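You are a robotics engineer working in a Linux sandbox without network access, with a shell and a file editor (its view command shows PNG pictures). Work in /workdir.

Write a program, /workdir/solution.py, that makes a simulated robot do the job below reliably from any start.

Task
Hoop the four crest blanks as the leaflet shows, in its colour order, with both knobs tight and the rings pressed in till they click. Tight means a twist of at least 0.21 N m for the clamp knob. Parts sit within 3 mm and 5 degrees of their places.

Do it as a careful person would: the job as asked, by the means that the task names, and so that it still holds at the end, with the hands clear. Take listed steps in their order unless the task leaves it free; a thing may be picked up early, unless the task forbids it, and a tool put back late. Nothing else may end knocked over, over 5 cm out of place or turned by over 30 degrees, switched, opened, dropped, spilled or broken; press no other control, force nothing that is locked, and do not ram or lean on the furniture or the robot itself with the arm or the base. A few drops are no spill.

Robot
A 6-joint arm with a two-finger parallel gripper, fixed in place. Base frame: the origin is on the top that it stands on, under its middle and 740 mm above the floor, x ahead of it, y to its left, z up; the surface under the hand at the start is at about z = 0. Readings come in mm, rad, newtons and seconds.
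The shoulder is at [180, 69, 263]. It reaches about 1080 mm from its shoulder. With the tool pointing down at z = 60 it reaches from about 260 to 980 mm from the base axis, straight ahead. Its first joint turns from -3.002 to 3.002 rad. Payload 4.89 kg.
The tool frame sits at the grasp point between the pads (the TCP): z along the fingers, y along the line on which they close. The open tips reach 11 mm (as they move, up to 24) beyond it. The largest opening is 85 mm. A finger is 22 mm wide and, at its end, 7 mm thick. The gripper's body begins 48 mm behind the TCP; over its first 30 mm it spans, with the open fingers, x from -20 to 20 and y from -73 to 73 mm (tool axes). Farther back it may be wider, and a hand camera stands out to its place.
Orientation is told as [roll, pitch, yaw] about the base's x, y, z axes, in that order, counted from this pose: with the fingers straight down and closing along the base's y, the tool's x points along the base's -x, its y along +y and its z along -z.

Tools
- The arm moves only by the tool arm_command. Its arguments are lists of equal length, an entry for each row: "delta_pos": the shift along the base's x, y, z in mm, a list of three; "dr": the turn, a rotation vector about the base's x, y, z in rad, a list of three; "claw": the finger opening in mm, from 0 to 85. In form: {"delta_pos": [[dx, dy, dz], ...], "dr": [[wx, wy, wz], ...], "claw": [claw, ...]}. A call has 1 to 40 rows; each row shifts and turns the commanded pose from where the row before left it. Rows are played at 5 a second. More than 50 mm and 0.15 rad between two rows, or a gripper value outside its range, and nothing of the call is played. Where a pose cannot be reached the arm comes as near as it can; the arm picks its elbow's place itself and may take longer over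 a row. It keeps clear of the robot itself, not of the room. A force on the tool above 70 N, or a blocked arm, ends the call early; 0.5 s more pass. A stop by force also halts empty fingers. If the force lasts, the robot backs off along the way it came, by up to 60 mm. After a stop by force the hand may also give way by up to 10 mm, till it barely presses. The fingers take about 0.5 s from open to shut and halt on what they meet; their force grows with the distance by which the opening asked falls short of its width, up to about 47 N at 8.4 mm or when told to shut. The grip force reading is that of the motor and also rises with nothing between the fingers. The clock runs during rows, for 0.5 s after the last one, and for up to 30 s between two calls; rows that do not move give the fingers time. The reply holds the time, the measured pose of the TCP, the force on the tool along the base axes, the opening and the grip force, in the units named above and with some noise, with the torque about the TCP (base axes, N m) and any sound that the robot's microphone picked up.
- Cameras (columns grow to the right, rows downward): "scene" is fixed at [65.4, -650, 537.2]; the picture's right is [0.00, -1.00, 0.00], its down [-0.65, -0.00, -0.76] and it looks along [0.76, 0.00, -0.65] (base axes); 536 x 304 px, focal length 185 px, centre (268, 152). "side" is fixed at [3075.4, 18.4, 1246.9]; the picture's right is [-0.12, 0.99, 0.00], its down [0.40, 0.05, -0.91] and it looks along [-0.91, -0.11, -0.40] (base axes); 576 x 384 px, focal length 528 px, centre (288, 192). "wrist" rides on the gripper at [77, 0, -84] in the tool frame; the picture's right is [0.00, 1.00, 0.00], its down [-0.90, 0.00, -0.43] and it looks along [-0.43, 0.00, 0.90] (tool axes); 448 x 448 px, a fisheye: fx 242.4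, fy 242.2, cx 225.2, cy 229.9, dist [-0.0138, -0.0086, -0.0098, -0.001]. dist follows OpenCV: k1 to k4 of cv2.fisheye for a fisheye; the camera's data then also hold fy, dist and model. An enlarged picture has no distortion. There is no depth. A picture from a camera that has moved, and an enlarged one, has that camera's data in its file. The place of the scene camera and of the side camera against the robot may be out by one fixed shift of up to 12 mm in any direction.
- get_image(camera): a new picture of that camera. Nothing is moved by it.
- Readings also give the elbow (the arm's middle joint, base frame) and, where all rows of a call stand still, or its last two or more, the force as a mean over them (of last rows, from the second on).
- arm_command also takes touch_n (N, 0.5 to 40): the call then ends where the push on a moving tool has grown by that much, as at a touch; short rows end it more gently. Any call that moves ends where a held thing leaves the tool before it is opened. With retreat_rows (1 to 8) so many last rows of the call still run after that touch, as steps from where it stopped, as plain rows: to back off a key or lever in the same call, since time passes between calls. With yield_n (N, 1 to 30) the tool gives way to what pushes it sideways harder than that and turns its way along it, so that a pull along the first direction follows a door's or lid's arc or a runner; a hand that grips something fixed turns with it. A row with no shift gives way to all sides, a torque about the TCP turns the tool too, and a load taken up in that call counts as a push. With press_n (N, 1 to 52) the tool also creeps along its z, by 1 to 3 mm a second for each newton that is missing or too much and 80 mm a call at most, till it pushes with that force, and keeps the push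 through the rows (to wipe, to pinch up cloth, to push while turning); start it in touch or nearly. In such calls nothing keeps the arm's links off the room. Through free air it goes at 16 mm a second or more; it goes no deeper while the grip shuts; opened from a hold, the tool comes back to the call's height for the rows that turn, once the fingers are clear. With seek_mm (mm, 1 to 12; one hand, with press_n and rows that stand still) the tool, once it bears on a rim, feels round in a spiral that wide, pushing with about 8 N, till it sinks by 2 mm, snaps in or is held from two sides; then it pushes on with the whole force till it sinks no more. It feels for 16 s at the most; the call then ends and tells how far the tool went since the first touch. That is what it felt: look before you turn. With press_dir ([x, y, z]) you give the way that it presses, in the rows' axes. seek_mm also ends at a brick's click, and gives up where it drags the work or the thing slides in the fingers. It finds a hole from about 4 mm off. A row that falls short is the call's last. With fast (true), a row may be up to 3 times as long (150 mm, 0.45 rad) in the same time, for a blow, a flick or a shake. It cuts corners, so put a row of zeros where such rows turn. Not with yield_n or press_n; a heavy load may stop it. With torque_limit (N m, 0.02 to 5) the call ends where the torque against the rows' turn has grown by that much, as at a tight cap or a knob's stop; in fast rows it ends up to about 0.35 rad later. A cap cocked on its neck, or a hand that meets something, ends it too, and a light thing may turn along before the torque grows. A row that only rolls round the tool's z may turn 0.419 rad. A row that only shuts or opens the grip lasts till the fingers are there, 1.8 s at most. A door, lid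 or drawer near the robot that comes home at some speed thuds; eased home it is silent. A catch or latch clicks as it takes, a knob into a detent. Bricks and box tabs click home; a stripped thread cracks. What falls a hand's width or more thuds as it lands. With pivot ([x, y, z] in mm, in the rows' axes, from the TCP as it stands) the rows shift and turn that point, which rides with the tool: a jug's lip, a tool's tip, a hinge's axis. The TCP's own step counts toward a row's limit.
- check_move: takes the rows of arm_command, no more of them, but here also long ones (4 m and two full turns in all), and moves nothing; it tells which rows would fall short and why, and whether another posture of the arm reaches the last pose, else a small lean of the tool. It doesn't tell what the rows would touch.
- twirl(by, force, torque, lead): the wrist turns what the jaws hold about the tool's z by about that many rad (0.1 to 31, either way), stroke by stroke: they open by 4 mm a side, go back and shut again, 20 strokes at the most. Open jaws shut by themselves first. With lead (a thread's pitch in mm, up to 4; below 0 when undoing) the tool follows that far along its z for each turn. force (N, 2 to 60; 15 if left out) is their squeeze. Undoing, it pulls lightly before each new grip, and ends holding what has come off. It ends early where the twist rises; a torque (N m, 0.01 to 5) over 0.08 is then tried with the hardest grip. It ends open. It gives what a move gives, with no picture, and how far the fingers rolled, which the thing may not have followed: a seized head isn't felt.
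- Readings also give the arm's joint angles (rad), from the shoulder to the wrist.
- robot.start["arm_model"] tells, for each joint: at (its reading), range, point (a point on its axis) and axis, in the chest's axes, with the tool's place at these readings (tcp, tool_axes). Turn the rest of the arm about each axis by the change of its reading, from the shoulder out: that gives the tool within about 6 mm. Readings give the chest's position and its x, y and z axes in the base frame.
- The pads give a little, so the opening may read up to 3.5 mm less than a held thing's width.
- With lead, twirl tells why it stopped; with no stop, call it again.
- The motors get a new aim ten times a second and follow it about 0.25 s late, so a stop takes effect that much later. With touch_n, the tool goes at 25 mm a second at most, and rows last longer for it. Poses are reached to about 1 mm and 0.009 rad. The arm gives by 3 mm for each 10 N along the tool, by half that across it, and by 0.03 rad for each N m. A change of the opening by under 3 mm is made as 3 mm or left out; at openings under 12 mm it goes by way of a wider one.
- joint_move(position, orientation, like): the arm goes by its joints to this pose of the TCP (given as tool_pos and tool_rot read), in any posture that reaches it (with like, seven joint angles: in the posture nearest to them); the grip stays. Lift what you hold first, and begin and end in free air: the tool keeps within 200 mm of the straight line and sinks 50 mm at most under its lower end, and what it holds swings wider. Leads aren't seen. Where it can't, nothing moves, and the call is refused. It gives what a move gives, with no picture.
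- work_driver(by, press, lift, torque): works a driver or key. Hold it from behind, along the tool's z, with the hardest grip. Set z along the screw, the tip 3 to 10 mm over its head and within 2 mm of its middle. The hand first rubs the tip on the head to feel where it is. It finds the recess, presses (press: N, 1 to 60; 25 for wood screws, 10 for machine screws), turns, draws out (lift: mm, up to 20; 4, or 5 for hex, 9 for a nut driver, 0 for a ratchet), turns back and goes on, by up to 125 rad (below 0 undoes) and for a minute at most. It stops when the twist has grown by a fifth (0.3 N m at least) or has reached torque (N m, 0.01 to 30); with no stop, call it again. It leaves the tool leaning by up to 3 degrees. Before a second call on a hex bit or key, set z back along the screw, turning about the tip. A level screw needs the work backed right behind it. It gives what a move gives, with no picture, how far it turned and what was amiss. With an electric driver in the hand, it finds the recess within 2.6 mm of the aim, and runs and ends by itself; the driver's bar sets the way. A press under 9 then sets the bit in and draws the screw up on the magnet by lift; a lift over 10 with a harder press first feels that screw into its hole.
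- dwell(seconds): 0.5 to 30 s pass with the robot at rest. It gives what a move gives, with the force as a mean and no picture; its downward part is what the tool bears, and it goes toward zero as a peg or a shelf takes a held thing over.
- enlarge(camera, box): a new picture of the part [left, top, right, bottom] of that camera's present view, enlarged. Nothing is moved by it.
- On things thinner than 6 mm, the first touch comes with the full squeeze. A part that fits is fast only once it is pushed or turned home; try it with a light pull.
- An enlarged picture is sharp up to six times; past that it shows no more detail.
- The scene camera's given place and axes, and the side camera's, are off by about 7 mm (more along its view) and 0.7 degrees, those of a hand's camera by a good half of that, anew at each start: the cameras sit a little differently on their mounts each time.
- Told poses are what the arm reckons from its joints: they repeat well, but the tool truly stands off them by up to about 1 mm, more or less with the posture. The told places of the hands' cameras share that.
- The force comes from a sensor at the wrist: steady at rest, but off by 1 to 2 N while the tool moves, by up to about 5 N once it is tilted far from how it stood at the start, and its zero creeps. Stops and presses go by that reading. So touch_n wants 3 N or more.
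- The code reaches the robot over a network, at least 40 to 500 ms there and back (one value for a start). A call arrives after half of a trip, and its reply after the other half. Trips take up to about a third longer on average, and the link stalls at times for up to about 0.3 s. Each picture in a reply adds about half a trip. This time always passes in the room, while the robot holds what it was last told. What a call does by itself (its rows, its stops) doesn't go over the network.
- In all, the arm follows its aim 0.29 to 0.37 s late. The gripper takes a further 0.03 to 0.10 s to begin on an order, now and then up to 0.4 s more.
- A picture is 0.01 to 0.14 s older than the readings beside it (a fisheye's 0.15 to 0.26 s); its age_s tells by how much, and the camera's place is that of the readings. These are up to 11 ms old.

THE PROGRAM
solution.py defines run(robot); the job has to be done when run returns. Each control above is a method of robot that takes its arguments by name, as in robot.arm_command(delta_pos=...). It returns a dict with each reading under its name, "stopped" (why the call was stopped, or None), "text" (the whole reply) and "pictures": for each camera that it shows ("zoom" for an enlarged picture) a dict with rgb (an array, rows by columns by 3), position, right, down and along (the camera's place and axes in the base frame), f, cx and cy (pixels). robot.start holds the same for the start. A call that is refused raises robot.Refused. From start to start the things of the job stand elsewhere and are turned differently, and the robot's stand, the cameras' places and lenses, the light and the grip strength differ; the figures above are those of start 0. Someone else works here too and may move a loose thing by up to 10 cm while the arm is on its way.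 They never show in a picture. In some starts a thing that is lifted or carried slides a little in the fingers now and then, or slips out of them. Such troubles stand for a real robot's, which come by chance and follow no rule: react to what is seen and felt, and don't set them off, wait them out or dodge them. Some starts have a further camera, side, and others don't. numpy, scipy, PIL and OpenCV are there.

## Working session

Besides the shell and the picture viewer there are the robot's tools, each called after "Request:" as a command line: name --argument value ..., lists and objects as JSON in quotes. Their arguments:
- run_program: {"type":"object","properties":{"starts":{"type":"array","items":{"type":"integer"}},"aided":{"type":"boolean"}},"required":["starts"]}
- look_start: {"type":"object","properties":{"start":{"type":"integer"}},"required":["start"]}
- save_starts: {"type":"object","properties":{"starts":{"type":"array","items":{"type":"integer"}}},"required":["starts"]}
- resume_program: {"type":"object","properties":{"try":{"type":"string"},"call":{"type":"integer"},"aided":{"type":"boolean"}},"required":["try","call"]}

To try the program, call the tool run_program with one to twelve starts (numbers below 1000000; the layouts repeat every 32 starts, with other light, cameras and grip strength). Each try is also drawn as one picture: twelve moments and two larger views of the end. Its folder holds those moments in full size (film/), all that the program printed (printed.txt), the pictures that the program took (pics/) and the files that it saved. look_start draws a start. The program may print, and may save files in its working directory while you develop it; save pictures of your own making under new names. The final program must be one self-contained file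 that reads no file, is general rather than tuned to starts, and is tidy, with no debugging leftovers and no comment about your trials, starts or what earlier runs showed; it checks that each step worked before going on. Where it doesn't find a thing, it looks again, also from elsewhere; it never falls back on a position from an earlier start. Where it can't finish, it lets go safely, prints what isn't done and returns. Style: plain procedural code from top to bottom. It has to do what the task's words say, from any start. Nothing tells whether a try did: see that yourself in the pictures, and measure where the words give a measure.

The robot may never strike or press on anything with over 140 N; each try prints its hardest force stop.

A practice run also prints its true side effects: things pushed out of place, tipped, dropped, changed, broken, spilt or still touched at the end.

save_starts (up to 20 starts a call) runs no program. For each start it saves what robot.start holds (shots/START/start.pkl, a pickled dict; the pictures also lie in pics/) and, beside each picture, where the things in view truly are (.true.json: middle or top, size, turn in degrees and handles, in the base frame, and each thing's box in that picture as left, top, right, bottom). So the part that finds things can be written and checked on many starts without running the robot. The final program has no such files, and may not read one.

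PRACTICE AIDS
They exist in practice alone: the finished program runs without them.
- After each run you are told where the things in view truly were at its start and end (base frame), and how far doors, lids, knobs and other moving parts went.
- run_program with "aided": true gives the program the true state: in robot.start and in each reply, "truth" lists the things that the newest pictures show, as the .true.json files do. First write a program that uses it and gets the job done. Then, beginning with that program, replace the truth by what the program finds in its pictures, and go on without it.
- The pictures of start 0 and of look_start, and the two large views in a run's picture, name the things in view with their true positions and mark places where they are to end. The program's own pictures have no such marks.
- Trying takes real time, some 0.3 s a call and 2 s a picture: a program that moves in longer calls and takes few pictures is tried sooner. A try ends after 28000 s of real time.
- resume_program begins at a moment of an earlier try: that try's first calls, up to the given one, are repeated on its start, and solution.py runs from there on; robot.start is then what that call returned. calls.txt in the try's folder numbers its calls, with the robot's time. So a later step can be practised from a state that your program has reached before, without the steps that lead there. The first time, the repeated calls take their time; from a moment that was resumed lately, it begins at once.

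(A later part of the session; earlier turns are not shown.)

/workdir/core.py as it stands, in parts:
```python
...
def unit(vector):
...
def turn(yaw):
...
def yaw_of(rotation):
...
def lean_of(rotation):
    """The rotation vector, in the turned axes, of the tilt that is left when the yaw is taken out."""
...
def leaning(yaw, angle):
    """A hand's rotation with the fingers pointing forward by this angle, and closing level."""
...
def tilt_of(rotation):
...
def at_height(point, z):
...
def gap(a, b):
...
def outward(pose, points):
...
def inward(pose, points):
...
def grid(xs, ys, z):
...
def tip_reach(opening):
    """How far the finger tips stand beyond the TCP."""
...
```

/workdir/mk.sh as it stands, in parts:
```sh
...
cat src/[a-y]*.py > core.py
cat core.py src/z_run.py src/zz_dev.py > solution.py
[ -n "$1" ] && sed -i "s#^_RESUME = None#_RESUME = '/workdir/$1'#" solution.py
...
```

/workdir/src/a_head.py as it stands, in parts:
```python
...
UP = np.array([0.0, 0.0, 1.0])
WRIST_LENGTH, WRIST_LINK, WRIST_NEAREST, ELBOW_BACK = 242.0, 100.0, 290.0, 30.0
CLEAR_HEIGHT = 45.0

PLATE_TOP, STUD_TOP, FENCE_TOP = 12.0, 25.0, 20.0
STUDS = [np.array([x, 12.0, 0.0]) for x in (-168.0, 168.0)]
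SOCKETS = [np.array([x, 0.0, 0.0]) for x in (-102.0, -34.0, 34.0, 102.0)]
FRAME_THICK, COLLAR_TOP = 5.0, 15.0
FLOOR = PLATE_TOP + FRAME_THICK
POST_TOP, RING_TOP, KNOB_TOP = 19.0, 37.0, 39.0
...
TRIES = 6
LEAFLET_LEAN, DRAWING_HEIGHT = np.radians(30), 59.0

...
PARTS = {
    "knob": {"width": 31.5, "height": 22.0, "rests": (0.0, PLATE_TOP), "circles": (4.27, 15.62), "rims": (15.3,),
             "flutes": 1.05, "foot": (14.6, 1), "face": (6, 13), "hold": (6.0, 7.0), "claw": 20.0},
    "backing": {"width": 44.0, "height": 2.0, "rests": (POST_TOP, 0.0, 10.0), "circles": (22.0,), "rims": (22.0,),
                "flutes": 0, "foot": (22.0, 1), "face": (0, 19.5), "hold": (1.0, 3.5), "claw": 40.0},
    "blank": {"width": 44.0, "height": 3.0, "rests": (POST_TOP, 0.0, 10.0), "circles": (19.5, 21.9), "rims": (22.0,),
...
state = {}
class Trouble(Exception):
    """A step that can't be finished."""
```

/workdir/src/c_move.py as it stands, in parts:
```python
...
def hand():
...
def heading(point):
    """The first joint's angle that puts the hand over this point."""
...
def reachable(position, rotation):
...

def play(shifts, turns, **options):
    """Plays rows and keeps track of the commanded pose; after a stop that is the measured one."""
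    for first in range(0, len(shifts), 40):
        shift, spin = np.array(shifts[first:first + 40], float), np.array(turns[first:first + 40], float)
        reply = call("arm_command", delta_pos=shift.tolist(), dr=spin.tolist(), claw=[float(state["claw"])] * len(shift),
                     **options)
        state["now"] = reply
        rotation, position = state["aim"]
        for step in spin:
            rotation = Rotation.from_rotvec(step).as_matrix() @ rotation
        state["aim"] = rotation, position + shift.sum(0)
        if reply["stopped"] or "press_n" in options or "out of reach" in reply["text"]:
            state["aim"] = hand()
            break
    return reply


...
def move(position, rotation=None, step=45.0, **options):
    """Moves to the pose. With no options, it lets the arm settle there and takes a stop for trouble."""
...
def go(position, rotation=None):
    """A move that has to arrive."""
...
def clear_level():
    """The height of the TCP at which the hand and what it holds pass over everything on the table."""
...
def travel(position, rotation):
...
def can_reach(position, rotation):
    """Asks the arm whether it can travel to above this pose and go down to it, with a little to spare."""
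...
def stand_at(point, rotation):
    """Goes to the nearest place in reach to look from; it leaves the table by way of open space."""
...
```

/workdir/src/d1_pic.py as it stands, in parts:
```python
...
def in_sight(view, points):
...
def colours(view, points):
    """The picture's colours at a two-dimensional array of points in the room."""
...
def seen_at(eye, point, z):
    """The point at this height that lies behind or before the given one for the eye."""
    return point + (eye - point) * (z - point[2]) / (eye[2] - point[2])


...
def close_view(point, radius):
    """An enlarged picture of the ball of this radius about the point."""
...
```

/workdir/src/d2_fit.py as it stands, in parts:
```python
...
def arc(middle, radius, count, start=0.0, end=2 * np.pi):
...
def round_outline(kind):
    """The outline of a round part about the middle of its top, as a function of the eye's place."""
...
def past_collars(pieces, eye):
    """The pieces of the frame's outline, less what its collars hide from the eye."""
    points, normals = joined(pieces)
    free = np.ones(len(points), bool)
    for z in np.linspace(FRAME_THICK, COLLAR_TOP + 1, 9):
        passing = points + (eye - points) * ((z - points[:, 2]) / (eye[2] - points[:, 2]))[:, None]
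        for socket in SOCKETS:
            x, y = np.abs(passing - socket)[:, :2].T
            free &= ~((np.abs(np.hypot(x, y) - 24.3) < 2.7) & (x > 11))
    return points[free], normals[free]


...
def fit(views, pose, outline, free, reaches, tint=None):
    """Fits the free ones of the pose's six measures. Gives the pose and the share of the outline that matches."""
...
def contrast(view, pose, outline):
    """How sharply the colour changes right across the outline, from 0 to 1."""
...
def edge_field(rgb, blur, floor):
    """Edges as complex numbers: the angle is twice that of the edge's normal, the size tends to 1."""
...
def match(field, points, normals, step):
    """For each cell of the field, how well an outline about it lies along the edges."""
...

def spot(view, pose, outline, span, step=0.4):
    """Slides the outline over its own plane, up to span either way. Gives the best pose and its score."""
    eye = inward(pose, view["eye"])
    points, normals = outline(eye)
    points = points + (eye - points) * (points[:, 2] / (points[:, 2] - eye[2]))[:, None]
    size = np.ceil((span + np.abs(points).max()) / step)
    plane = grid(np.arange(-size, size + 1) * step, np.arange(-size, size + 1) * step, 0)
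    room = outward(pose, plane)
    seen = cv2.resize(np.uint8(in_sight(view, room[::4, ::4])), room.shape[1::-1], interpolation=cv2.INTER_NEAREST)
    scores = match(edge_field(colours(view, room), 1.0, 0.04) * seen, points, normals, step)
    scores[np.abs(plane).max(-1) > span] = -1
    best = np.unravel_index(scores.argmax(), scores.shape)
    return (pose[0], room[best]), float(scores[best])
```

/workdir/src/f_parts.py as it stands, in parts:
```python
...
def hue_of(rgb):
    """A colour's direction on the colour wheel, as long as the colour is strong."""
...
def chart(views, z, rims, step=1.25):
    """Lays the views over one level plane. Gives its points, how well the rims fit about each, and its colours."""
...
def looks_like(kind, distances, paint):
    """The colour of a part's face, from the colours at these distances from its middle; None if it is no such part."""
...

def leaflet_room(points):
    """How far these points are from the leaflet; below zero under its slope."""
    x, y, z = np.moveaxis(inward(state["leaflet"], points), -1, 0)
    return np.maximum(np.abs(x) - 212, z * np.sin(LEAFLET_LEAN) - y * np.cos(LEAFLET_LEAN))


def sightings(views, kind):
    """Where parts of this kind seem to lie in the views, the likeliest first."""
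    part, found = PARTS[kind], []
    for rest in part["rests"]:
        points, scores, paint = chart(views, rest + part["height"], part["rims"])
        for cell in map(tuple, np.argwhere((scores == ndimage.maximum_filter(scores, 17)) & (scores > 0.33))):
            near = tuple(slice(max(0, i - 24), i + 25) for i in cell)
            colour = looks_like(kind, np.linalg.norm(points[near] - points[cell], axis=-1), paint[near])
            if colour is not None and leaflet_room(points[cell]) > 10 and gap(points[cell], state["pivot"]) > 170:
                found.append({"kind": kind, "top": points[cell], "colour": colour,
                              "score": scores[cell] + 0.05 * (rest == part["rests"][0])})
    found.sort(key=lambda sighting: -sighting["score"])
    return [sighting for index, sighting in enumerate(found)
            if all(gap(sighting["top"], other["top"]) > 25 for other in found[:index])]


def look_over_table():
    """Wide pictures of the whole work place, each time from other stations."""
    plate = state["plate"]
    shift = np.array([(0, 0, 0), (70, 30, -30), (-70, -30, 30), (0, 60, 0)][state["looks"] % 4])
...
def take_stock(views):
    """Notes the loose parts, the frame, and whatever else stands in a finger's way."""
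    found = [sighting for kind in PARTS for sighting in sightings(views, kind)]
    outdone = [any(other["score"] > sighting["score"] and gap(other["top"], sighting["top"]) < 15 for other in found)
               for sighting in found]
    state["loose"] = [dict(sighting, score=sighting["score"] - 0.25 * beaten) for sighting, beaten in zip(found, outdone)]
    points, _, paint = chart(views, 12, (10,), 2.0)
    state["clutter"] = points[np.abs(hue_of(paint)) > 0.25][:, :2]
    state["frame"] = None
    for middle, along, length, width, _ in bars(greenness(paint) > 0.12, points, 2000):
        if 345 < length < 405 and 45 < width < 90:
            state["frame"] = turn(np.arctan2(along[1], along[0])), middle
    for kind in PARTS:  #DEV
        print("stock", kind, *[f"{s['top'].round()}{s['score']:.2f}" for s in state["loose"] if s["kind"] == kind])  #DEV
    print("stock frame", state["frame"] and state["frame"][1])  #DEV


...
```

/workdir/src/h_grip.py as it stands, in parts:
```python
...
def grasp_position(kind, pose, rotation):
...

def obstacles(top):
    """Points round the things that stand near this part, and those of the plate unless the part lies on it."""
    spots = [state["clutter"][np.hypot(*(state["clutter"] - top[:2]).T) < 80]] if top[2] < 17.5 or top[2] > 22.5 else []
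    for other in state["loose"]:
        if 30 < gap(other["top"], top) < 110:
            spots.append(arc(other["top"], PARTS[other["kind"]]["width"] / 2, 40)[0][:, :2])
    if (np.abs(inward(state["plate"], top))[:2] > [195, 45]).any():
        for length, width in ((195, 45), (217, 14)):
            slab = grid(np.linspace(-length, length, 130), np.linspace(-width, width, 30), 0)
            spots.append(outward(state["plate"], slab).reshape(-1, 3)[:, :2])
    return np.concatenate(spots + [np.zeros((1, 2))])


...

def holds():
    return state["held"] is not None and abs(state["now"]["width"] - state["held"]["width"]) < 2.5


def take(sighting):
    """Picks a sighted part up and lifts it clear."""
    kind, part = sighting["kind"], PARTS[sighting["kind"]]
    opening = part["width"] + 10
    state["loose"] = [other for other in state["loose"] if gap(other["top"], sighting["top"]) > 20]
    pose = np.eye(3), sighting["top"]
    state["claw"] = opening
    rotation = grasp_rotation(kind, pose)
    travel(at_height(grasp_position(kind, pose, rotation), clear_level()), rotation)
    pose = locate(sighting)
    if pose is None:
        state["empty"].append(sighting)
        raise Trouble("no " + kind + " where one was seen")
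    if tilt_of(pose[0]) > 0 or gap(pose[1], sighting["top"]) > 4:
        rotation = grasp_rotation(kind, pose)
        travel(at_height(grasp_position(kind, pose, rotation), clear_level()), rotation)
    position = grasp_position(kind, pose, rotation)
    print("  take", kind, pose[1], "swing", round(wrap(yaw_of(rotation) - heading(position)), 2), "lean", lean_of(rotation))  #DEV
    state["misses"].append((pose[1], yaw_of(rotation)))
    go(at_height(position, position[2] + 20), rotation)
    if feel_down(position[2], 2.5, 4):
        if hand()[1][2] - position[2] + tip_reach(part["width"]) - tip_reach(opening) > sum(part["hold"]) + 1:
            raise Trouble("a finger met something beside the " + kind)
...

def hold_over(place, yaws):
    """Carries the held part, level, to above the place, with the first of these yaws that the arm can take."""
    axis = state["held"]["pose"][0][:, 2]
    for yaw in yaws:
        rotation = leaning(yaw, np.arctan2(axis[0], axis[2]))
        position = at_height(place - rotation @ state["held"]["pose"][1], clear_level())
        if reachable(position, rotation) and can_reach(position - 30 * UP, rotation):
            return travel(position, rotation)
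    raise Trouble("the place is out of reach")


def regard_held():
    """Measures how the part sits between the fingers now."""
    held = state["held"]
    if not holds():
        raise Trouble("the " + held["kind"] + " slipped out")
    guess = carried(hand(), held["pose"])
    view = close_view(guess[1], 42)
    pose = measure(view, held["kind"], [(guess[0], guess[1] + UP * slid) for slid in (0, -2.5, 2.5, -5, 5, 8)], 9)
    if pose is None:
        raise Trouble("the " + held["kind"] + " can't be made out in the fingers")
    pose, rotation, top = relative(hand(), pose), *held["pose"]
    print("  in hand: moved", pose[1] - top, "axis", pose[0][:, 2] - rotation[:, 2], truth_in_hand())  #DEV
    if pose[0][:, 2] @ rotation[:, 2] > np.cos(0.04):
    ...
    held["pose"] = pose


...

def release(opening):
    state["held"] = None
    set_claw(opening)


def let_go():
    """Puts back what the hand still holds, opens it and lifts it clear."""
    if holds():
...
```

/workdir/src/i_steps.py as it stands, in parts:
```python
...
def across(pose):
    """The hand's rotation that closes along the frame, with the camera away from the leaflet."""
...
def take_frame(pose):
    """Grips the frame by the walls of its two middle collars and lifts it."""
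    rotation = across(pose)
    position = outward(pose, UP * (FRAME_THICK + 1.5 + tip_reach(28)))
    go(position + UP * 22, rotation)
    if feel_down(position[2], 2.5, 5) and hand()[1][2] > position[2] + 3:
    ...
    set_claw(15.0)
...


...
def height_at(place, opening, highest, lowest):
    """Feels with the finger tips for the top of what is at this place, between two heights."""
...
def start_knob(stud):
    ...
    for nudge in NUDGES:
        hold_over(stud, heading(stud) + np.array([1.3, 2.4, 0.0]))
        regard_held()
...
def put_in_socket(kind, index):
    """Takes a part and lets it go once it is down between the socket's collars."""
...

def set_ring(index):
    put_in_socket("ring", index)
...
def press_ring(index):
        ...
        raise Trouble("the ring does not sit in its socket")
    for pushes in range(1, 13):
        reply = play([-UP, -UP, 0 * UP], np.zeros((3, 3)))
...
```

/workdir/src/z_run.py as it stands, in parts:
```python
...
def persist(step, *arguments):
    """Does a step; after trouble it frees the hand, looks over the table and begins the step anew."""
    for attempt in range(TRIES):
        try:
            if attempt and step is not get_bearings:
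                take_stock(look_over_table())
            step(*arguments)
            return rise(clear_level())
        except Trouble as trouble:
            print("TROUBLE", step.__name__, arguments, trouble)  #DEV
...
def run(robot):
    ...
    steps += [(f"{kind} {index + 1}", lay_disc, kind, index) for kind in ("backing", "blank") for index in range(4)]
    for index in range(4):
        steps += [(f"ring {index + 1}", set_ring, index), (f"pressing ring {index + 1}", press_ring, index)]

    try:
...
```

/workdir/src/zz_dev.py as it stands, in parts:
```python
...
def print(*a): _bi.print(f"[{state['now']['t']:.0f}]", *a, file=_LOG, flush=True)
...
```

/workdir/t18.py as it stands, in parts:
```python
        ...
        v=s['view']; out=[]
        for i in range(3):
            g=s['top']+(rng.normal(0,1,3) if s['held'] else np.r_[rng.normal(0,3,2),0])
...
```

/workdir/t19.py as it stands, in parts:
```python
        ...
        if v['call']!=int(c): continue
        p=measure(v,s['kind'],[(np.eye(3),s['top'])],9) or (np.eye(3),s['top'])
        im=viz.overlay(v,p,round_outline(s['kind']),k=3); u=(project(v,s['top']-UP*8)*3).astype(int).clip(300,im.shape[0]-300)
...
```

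```bash
cd /workdir; cp -r src v/src_020; python3 - <<'E'
def sub(p, a, b, new):
    s=open(p).read(); i=s.index(a); j=s.index(b,i) if b else len(s); open(p,'w').write(s[:i]+new+s[j:])
def rep(p, a, b):
    s=open(p).read(); assert s.count(a)==1,(p,a,s.count(a)); open(p,'w').write(s.replace(a,b))

H='src/a_head.py'
rep(H,'CLEAR_HEIGHT = 45.0\n','''FOREARM_ASIDE, CLEAR_HEIGHT = 127.0, 45.0
HAND_CORNERS = [(x, side * y, z) for x, y, z in ((20, 73, 40), (-20, 73, 40), (-105, 25, 70), (11, 40, -20), (-11, 40, -20))
                for side in (1, -1)]
''')
rep(H,'LEAFLET_LEAN, DRAWING_HEIGHT = np.radians(30), 59.0','LEAFLET_LEAN, DRAWING_HEIGHT, LEAFLET_ROOM = np.radians(30), 59.0, 20.0')
rep(H,'"rests": (0.0, PLATE_TOP), "circles": (4.27, 15.62), "rims": (15.3,),','"rests": (0.0, PLATE_TOP, FLOOR), "circles": (4.27, 15.62), "rims": (15.3,),')

rep('src/d1_pic.py','''    return point + (eye - point) * (z - point[2]) / (eye[2] - point[2])''','''    return point + (eye - point) * (z - point[..., 2:]) / (eye[2] - point[..., 2:])''')
rep('src/d2_fit.py','''        passing = points + (eye - points) * ((z - points[:, 2]) / (eye[2] - points[:, 2]))[:, None]
''','')
rep('src/d2_fit.py','np.abs(passing - socket)','np.abs(seen_at(eye, points, z) - socket)')
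sub('src/d2_fit.py','def spot(',None,'''def spot(view, pose, outline, span, step=0.4):
    """Slides the outline on a level, up to span either way. Gives the best pose and its score."""
    points, normals = outline(inward(pose, view["eye"]))
    points, further = (seen_at(view["eye"], outward(pose, points + along * np.cross(UP, normals)), pose[1][2]) - pose[1]
                       for along in (0, 0.1))
    size = np.ceil((span + np.abs(points).max()) / step)
    plane = grid(np.arange(-size, size + 1) * step, np.arange(-size, size + 1) * step, 0)
    room = plane + pose[1]
    seen = cv2.resize(np.uint8(in_sight(view, room[::4, ::4])), room.shape[1::-1], interpolation=cv2.INTER_NEAREST)
    scores = match(edge_field(colours(view, room), 1.0, 0.04) * seen, points, unit(np.cross(further - points, UP)), step)
    scores[np.abs(plane).max(-1) > span] = -1
    best = np.unravel_index(scores.argmax(), scores.shape)
    return (pose[0], room[best]), float(scores[best])
''')

F='src/f_parts.py'
sub(F,'def leaflet_room(','def sightings(','''def peaks_of(scores, least):
    return map(tuple, np.argwhere((scores == ndimage.maximum_filter(scores, 17)) & (scores > least)))


''')
rep(F,'for cell in map(tuple, np.argwhere((scores == ndimage.maximum_filter(scores, 17)) & (scores > 0.33))):','for cell in peaks_of(scores, 0.33):')
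rep(F,'state["clutter"] = points[np.abs(hue_of(paint)) > 0.25][:, :2]','state["clutter"] = points[np.abs(hue_of(paint)) > 0.25]')

C='src/c_move.py'
rep(C,'def play(','''def leaflet_room(points):
    """How far these points are from the leaflet; below zero under its slope."""
    x, y, z = np.moveaxis(inward(state["leaflet"], points), -1, 0)
    sin, cos = np.sin(LEAFLET_LEAN), np.cos(LEAFLET_LEAN)
    beyond = np.stack([np.abs(x) - 212, z * sin - y * cos, y * sin + z * cos - 306])
    return np.linalg.norm(np.maximum(beyond, 0), axis=0) + np.minimum(beyond.max(0), 0)


def arm_room(position, rotation):
    """How far the arm's links and the hand's corners stay from the leaflet with the hand at this pose."""
    wrist = position + WRIST_LENGTH * rotation[:, 2]
    aside = turn(heading(wrist))[:, 1]
    knuckle = wrist - WRIST_LINK * unit(np.cross(aside, rotation[:, 2]))
    shoulder = at_height(state["pivot"], state["shoulder"]) + state["aside"] * aside
    (upper, fore), span = state["links"], np.linalg.norm(knuckle - shoulder)
    bend = np.arccos(min(1.0, (upper ** 2 + span ** 2 - fore ** 2) / (2 * upper * span)))
    elbow = shoulder + upper * Rotation.from_rotvec(-bend * aside).apply(unit(knuckle - shoulder))
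    chain = np.c_[[shoulder + 24 * aside, shoulder, elbow, elbow - FOREARM_ASIDE * aside, knuckle - (FOREARM_ASIDE + 20) * aside,
                   knuckle, wrist, position + 100 * rotation[:, 2]], [55, 50, 52, 45, 40, 40, 40, 40]]
    balls = np.linspace(chain[:-1], chain[1:], 20)
    corners = outward((rotation, position), HAND_CORNERS)
    return min((leaflet_room(balls[..., :3]) - balls[..., 3]).min(), leaflet_room(corners).min())


def play(''')

G='src/h_grip.py'
sub(G,'def obstacles(','def holds(','''def plate_relief():
    """Points all over the top of the plate and of what is fixed on it."""
    points = grid(np.arange(-216, 217, 1.5), np.arange(-45, 46, 1.5), 0).reshape(-1, 3)
    x, y, _ = points.T
    layers = [(np.abs(y) < 14, 4), (np.abs(x) < 195, PLATE_TOP), ((np.abs(x) < 130) & (np.abs(y - 35) < 5), FENCE_TOP),
              ((np.abs(x) < 186) & (np.abs(y) < 29), FLOOR)]
    layers += [(gap(points.T, stud) < 4, STUD_TOP) for stud in STUDS]
    layers += [((np.abs(gap(points.T, socket) - 24.3) < 1.7) & (np.abs(x - socket[0]) > 13), PLATE_TOP + COLLAR_TOP)
               for socket in SOCKETS]
    room = outward(state["plate"], points)
    layers += [(gap(room.T, place) < PARTS[kind]["width"] / 2, z)
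               for kind, z in (("knob", KNOB_TOP), ("ring", RING_TOP)) for place in state["placed"][kind]]
    room[:, 2] = np.max([covered * z for covered, z in layers], 0)
    return room


def obstacles(kind, pose):
    """Points on the tops of the things round a part that stand higher than its lowest point."""
    top, radius = pose[1], PARTS[kind]["width"] / 2
    spots = [plate_relief(), state["clutter"][gap(state["clutter"].T, top) > radius + 7]]
    spots += [arc(other["top"], PARTS[other["kind"]]["width"] / 2, 80)[0] for other in state["loose"]
              if gap(other["top"], top) > 25 and other["score"] > 0.5]
    spots = np.concatenate(spots)
    lowest = outward(pose, arc(-UP * PARTS[kind]["height"], radius, 24)[0])[:, 2].min()
    return spots[(gap(spots.T, top) < radius + 35) & (spots[:, 2] > lowest + 2.5)]


def grasp_rotation(kind, pose):
    """The hand's best rotation for taking a part: room for the fingers and the arm, little lean."""
    top, width = pose[1], PARTS[kind]["width"]
    near = obstacles(kind, pose)
    failed = [yaw for place, yaw in state["misses"] if gap(place, top) < 20]
    ranked = []
    for swing, angle in itertools.product(np.arange(-2.55, 2.6, 0.15), np.linspace(-0.55, 0.55, 23)):
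        rotation = pose[0] @ leaning(heading(top) + swing, angle)
        position = grasp_position(kind, pose, rotation)
        if not (reachable(position, rotation) and reachable(at_height(position, clear_level()), rotation)):
            continue
        x, y, z = inward((rotation, position), near).T
        beyond = np.stack([np.abs(x) - 11, np.abs(np.abs(y) - width / 2 - 7) - 6, -tip_reach(width) - z])
        room = np.linalg.norm(np.maximum(beyond, 0), axis=0)
        again = sum(abs(np.sin(yaw - yaw_of(rotation))) < 0.4 for yaw in failed)
        cost = 0.1 * (room == 0).sum() - room.min(initial=8) - min(arm_room(position, rotation), LEAFLET_ROOM)
        ranked.append((cost + 25 * abs(angle) + 0.7 * abs(swing) + 4 * again + 20 * abs(rotation[2, 1]), rotation))
    for _, rotation in sorted(ranked, key=lambda entry: entry[0])[:120]:
        if can_reach(grasp_position(kind, pose, rotation), rotation):
            return rotation
    raise Trouble("the " + kind + " is out of reach")


def measure(views, kind, guesses, span):
    """A round part's pose from close pictures, starting at the best of the guesses; None if it is not there."""
    outline = round_outline(kind)
    if PARTS[kind]["flutes"]:
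        guesses = [(rotation @ turn(k * np.pi / 16), top) for rotation, top in guesses for k in range(4)]
    spots = sorted((spot(views[0], guess, outline, span) for guess in guesses), key=lambda found: -found[1])
    free = range(6 if PARTS[kind]["flutes"] else 5)
    fits = [fit(views[:1], pose, outline, free, (2.0, 1.2, 0.7, 0.7)) for pose, _ in spots[:12]]
    if len(views) > 1:
        fits = [fit(views, pose, outline, free, (3.0, 1.5, 0.7)) for pose, _ in fits]
    pose, share = max(fits, key=lambda found: sum(contrast(view, found[0], outline) for view in views))
    print("  measure", kind, f"score {spots[0][1]:.2f} share {share:.2f} contrast {contrast(views[0], pose, outline):.2f}", pose[1], lean_of(pose[0]))  #DEV
    return pose if share > 0.4 and spots[0][1] > 0.3 else None


def identify(views, kind, tops, span):
    """The pose and the colour of a part that lies level or tilted about one of these points; None if there is none."""
    tilts = [np.zeros(3)] + [angle * turn(way * np.pi / 3)[:, 0] for angle in (0.25, 0.5) for way in range(6)]
    pose = measure(views, kind, [(Rotation.from_rotvec(tilt).as_matrix(), top) for tilt in tilts for top in tops], span)
    if pose is None or tilt_of(pose[0]) > 0.9:
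        return None
    patch = grid(np.arange(-24, 25), np.arange(-24, 25), 0)
    colour = looks_like(kind, np.linalg.norm(patch, axis=-1), colours(views[0], outward(pose, patch)) / state["white"])
    return None if colour is None else ((pose[0] @ turn(-yaw_of(pose[0])), pose[1]), colour)


def locate(sighting):
    """The exact pose of a sighted part, from above it. One that does not lie level is seen from two places."""
    kind, top = sighting["kind"], sighting["top"]
    part = PARTS[kind]
    heights = [rest + part["height"] for rest in part["rests"]]
    tops = [top] + [at_height(top, z) for z in heights if abs(z - top[2]) > 6]
    views = [close_view(top, 50)]
    found = identify(views, kind, tops, 16)
    if found is None:
        return None
    rotation, top = found[0]
    z = min(heights, key=lambda height: abs(height - top[2]))
    if abs(top[2] - z) < 2 + part["height"] / 5 and tilt_of(rotation) < 0.12:
        return np.eye(3), seen_at(views[0]["eye"], top, z)
    rotation, position = state["aim"]
    for way in ((1, 0, 0.3), (0, 1, 0.3), (0, -1, 0.3)):
        aside = position + 45 * turn(yaw_of(rotation)) @ way
        if reachable(aside, rotation) and arm_room(aside, rotation) > LEAFLET_ROOM:
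            move(aside)
            found = identify(views + [close_view(top, 50)], kind, [top], 6)
            break
    return found and found[0]


def search_near(kind, point):
    """Looks closely round the place where a part was last had, and notes such parts as are there."""
    state["claw"] = 85.0
    rotation = turn(yaw_of(state["plate"][0]) + np.pi / 2)
    stand_at(at_height(point + 40 * rotation[:, 0], 150), rotation)
    view = close_view(at_height(point, 20), 115)
    heights = PARTS[kind]["height"] + np.array([0, 14, 28])
    hints = []
    for z in heights:
        points, scores, _ = chart([view], z, PARTS[kind]["rims"])
        hints += [(scores[cell], seen_at(view["eye"], points[cell], heights[1])) for cell in peaks_of(scores, 0.2)]
    hints = [hint for _, hint in sorted(hints, key=lambda entry: -entry[0])]
    hints = [hint for index, hint in enumerate(hints) if all(gap(hint, other) > 10 for other in hints[:index])]
    for hint in hints[:12][::-1]:
        found = identify([view], kind, [seen_at(view["eye"], hint, z) for z in heights], 9)
        if found is not None and leaflet_room(found[0][1]) > 10:
            (_, top), colour = found
            print("  found near", kind, top, round(tilt_of(found[0][0]), 2))  #DEV
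            state["loose"] = [other for other in state["loose"] if gap(other["top"], top) > 20]
            state["loose"].append({"kind": kind, "top": top, "colour": colour, "score": 1.0})


''')
rep(G,'''    pose = np.eye(3), sighting["top"]
    state["claw"] = opening
''','''    pose = np.eye(3), sighting["top"]
    state["claw"], state["last"] = opening, (kind, sighting["top"])
''')
rep(G,'''    if tilt_of(pose[0]) > 0 or gap(pose[1], sighting["top"]) > 4:
''','''    if tilt_of(pose[0]) > 0 or np.linalg.norm(pose[1] - sighting["top"]) > 4:
''')
sub(G,'def hold_over(','def regard_held(','''def hold_over(place, yaws, sweep=0.0):
    """Carries the held part, level, to above the place, with the first yaw from which it can be turned by the sweep."""
    axis = state["held"]["pose"][0][:, 2]

    def pose_at(yaw, z):
        rotation = leaning(yaw, np.arctan2(axis[0], axis[2]))
        return at_height(place - rotation @ state["held"]["pose"][1], z), rotation

    def fault(yaw):
        poses = [pose_at(yaw - part * sweep, clear_level() - 25) for part in np.linspace(0, 1, 9)]
        return 5 * sum(not reachable(*pose) for pose in poses) - min(LEAFLET_ROOM, *(arm_room(*pose) for pose in poses))

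    for yaw in sorted(yaws, key=fault):
        if reachable(*pose_at(yaw, clear_level())) and can_reach(*pose_at(yaw, clear_level() - 30)):
            return travel(*pose_at(yaw, clear_level()))
    raise Trouble("the place is out of reach")


''')
rep(G,'pose = measure(view, held["kind"],','pose = measure([view], held["kind"],')
rep(G,'''def release(opening):
    state["held"] = None
''','''def release(opening):
    if state["held"] is not None and state["held"]["kind"] in PARTS:
        # A part that has slipped out lies some way back along its path.
        back = at_height(state["held"]["origin"][1] - hand()[1], 0) * (not holds())
        state["last"] = state["held"]["kind"], hand()[1] + back * 40 / max(40, np.linalg.norm(back))
    state["held"] = None
''')

I='src/i_steps.py'
sub(I,'''    rotation = across(pose)
    position = outward(pose, UP * (FRAME''','    go(position + UP * 22','''    grips = []
    for angle in sorted(np.linspace(-0.2, 0.2, 9), key=abs):
        rotation = across(pose) @ leaning(0, angle)
        grips.append((outward(pose, UP * (FRAME_THICK + 1.5 + 11 * abs(angle))) + tip_reach(28) * rotation[:, 2], rotation))
    position, rotation = max(grips, key=lambda grip: min(arm_room(*grip), LEAFLET_ROOM))
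''')
rep(I,'hold_over(stud, heading(stud) + np.array([1.3, 2.4, 0.0]))','hold_over(stud, heading(stud) + np.array([1.3, 1.9, 0.6, 2.4, 0.0]), 18 * 0.14)')
sub(I,'def set_ring(','    for pushes in range','''def fit_ring(index):
    """Sets a ring into its socket and presses on its top with both finger tips, harder and harder, until it clicks."""
    place = state["sockets"][index]
    if index == len(state["placed"]["ring"]):
        put_in_socket("ring", index)
        state["placed"]["ring"].append(place)
    if not RING_TOP - 2 < height_at(place, 32.0, RING_TOP + 12, RING_TOP - 3) < RING_TOP + 4:
        state["placed"]["ring"].pop()
        raise Trouble("the ring does not sit in its socket")
''')
Z='src/z_run.py'
rep(Z,'''    for index in range(4):
        steps += [(f"ring {index + 1}", set_ring, index), (f"pressing ring {index + 1}", press_ring, index)]
''','''    steps += [(f"ring {index + 1}", fit_ring, index) for index in range(4)]
''')
rep(Z,'''    for attempt in range(TRIES):
''','''    state["last"] = None
    for attempt in range(TRIES):
''')
rep(Z,'''                take_stock(look_over_table())
''','''                take_stock(look_over_table())
            if state["last"] is not None:
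                search_near(*state["last"])
''')
E
./mk.sh; sed -i "s/p=measure(v,s\['kind'\].*n+=1/p=measure([v],s['kind'],[(np.eye(3),g+UP*z) for z in (0,-2.5,2.5,-5,5,-8)],9) if s['held'] else (identify([v],s['kind'],[g,g+UP*10,g-UP*10],16) or [None])[0]; n+=1/; s/for i in range(3):/state.update(white=s['white'],order=np.exp(1j*np.arange(12)*np.pi\/6))\n        for i in range(0,3,2):/" t18.py; sed -i 's/p=measure(v,/p=measure([v],/' t19.py; time python3 t18.py blank,backing,ring,knob
```

```text
018_start11 52 knob False 0 [-2.2 -1.   5.4  4.8] [-2.2 -1.   5.4  4.8]
019_start2 53 knob False 0 [-1.3  0.6  3.6  0.5] [-1.3  0.6  3.6  0.4]
019_start2 114 knob True 0 [ 2.6 -0.7 -1.3  1.5] [ 2.6 -0.7 -1.3  1. ]
019_start4 67 knob True 0 [ 3.3  1.  -1.1  1.5] [ 3.3  1.  -1.1  1.5]
019_start4 98 knob True 1 [ 3.   0.2 -1.7 -0.5] [ 3.   0.2 -1.7 -0.4]
019_start9 52 knob False 0 [-0.9  0.8  3.1  2. ] [-0.9  0.8  3.2  1.9]
019_start9 74 knob False 29 [ 2.6  5.8 -1.7 -0.1] [ 2.6  5.8 -1.6 -0.1]
019_start9 117 knob False 0 [-1.7  1.3  4.   1. ] [-1.7  1.2  4.   1. ]
020_start32 57 knob False 0 [-1.5 -1.3  3.6  3.5] [-1.5 -1.3  3.6  3.5]
020_start33 54 knob False 0 [-2.  -2.   2.9  2.7] [-2.  -2.   2.9  2.7]
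020_start33 87 knob False 0 [-0.8 -0.7  2.9  2.4] [-0.5 -0.7  2.2  2.2]
020_start38 55 knob False 0 [-1.8 -0.5  3.3  2.1] [-1.8 -0.5  3.3  2.1]
020_start38 86 knob False 0 [-1.7 -0.2  3.1  2.5] [-1.7 -0.2  3.1  2.5]
020_start41 54 knob False 0 [-1.   0.5  2.9  3.1] [-1.   0.5  2.9  3.2]
020_start41 85 knob False 0 [-1.3  0.9  2.5  2.4] [-1.5  0.9  2.8  2.8]
('knob', False) 24 bad 22 mean [-1.03, 0.03, 1.53, 1.66] sd [0.67, 0.79, 0.95, 0.74] spread [0.02, 0.0, 0.03, 0.03]
('knob', np.True_) 24 bad 5 mean [0.84, -0.13, -0.88, 0.65] sd [0.83, 0.56, 0.65, 0.56] spread [0.01, 0.0, 0.01, 0.02]
('backing', False) 64 bad 0 mean [0.07, 0.25, -0.43, 3.15] sd [0.72, 1.05, 0.34, 7.91] spread [0.0, 0.0, 0.0, 0.01]
('backing', np.True_) 71 bad 0 mean [0.27, 0.2, -0.79, 0.45] sd [0.71, 0.71, 0.52, 0.64] spread [0.0, 0.0, 0.01, 0.01]
('blank', False) 41 bad 0 mean [0.31, -0.22, -1.15, 1.28] sd [0.61, 0.57, 0.32, 0.31] spread [0.01, 0.0, 0.01, 0.02]
('blank', np.True_) 49 bad 0 mean [0.4, -0.18, -0.54, 0.27] sd [0.76, 0.64, 0.42, 0.57] spread [0.0, 0.0, 0.0, 0.0]
('ring', False) 42 bad 0 mean [0.36, -0.08, -0.36, 0.19] sd [0.49, 0.75, 0.31, 0.12] spread [0.0, 0.0, 0.0, 0.01]
('ring', np.True_) 39 bad 0 mean [0.54, -0.16, -0.54, 0.28] sd [0.67, 0.77, 0.33, 0.18] spread [0.0, 0.0, 0.0, 0.0]
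0.5649305033144978
real	6m40.545s
user	6m40.024s
sys	0m0.506s
```

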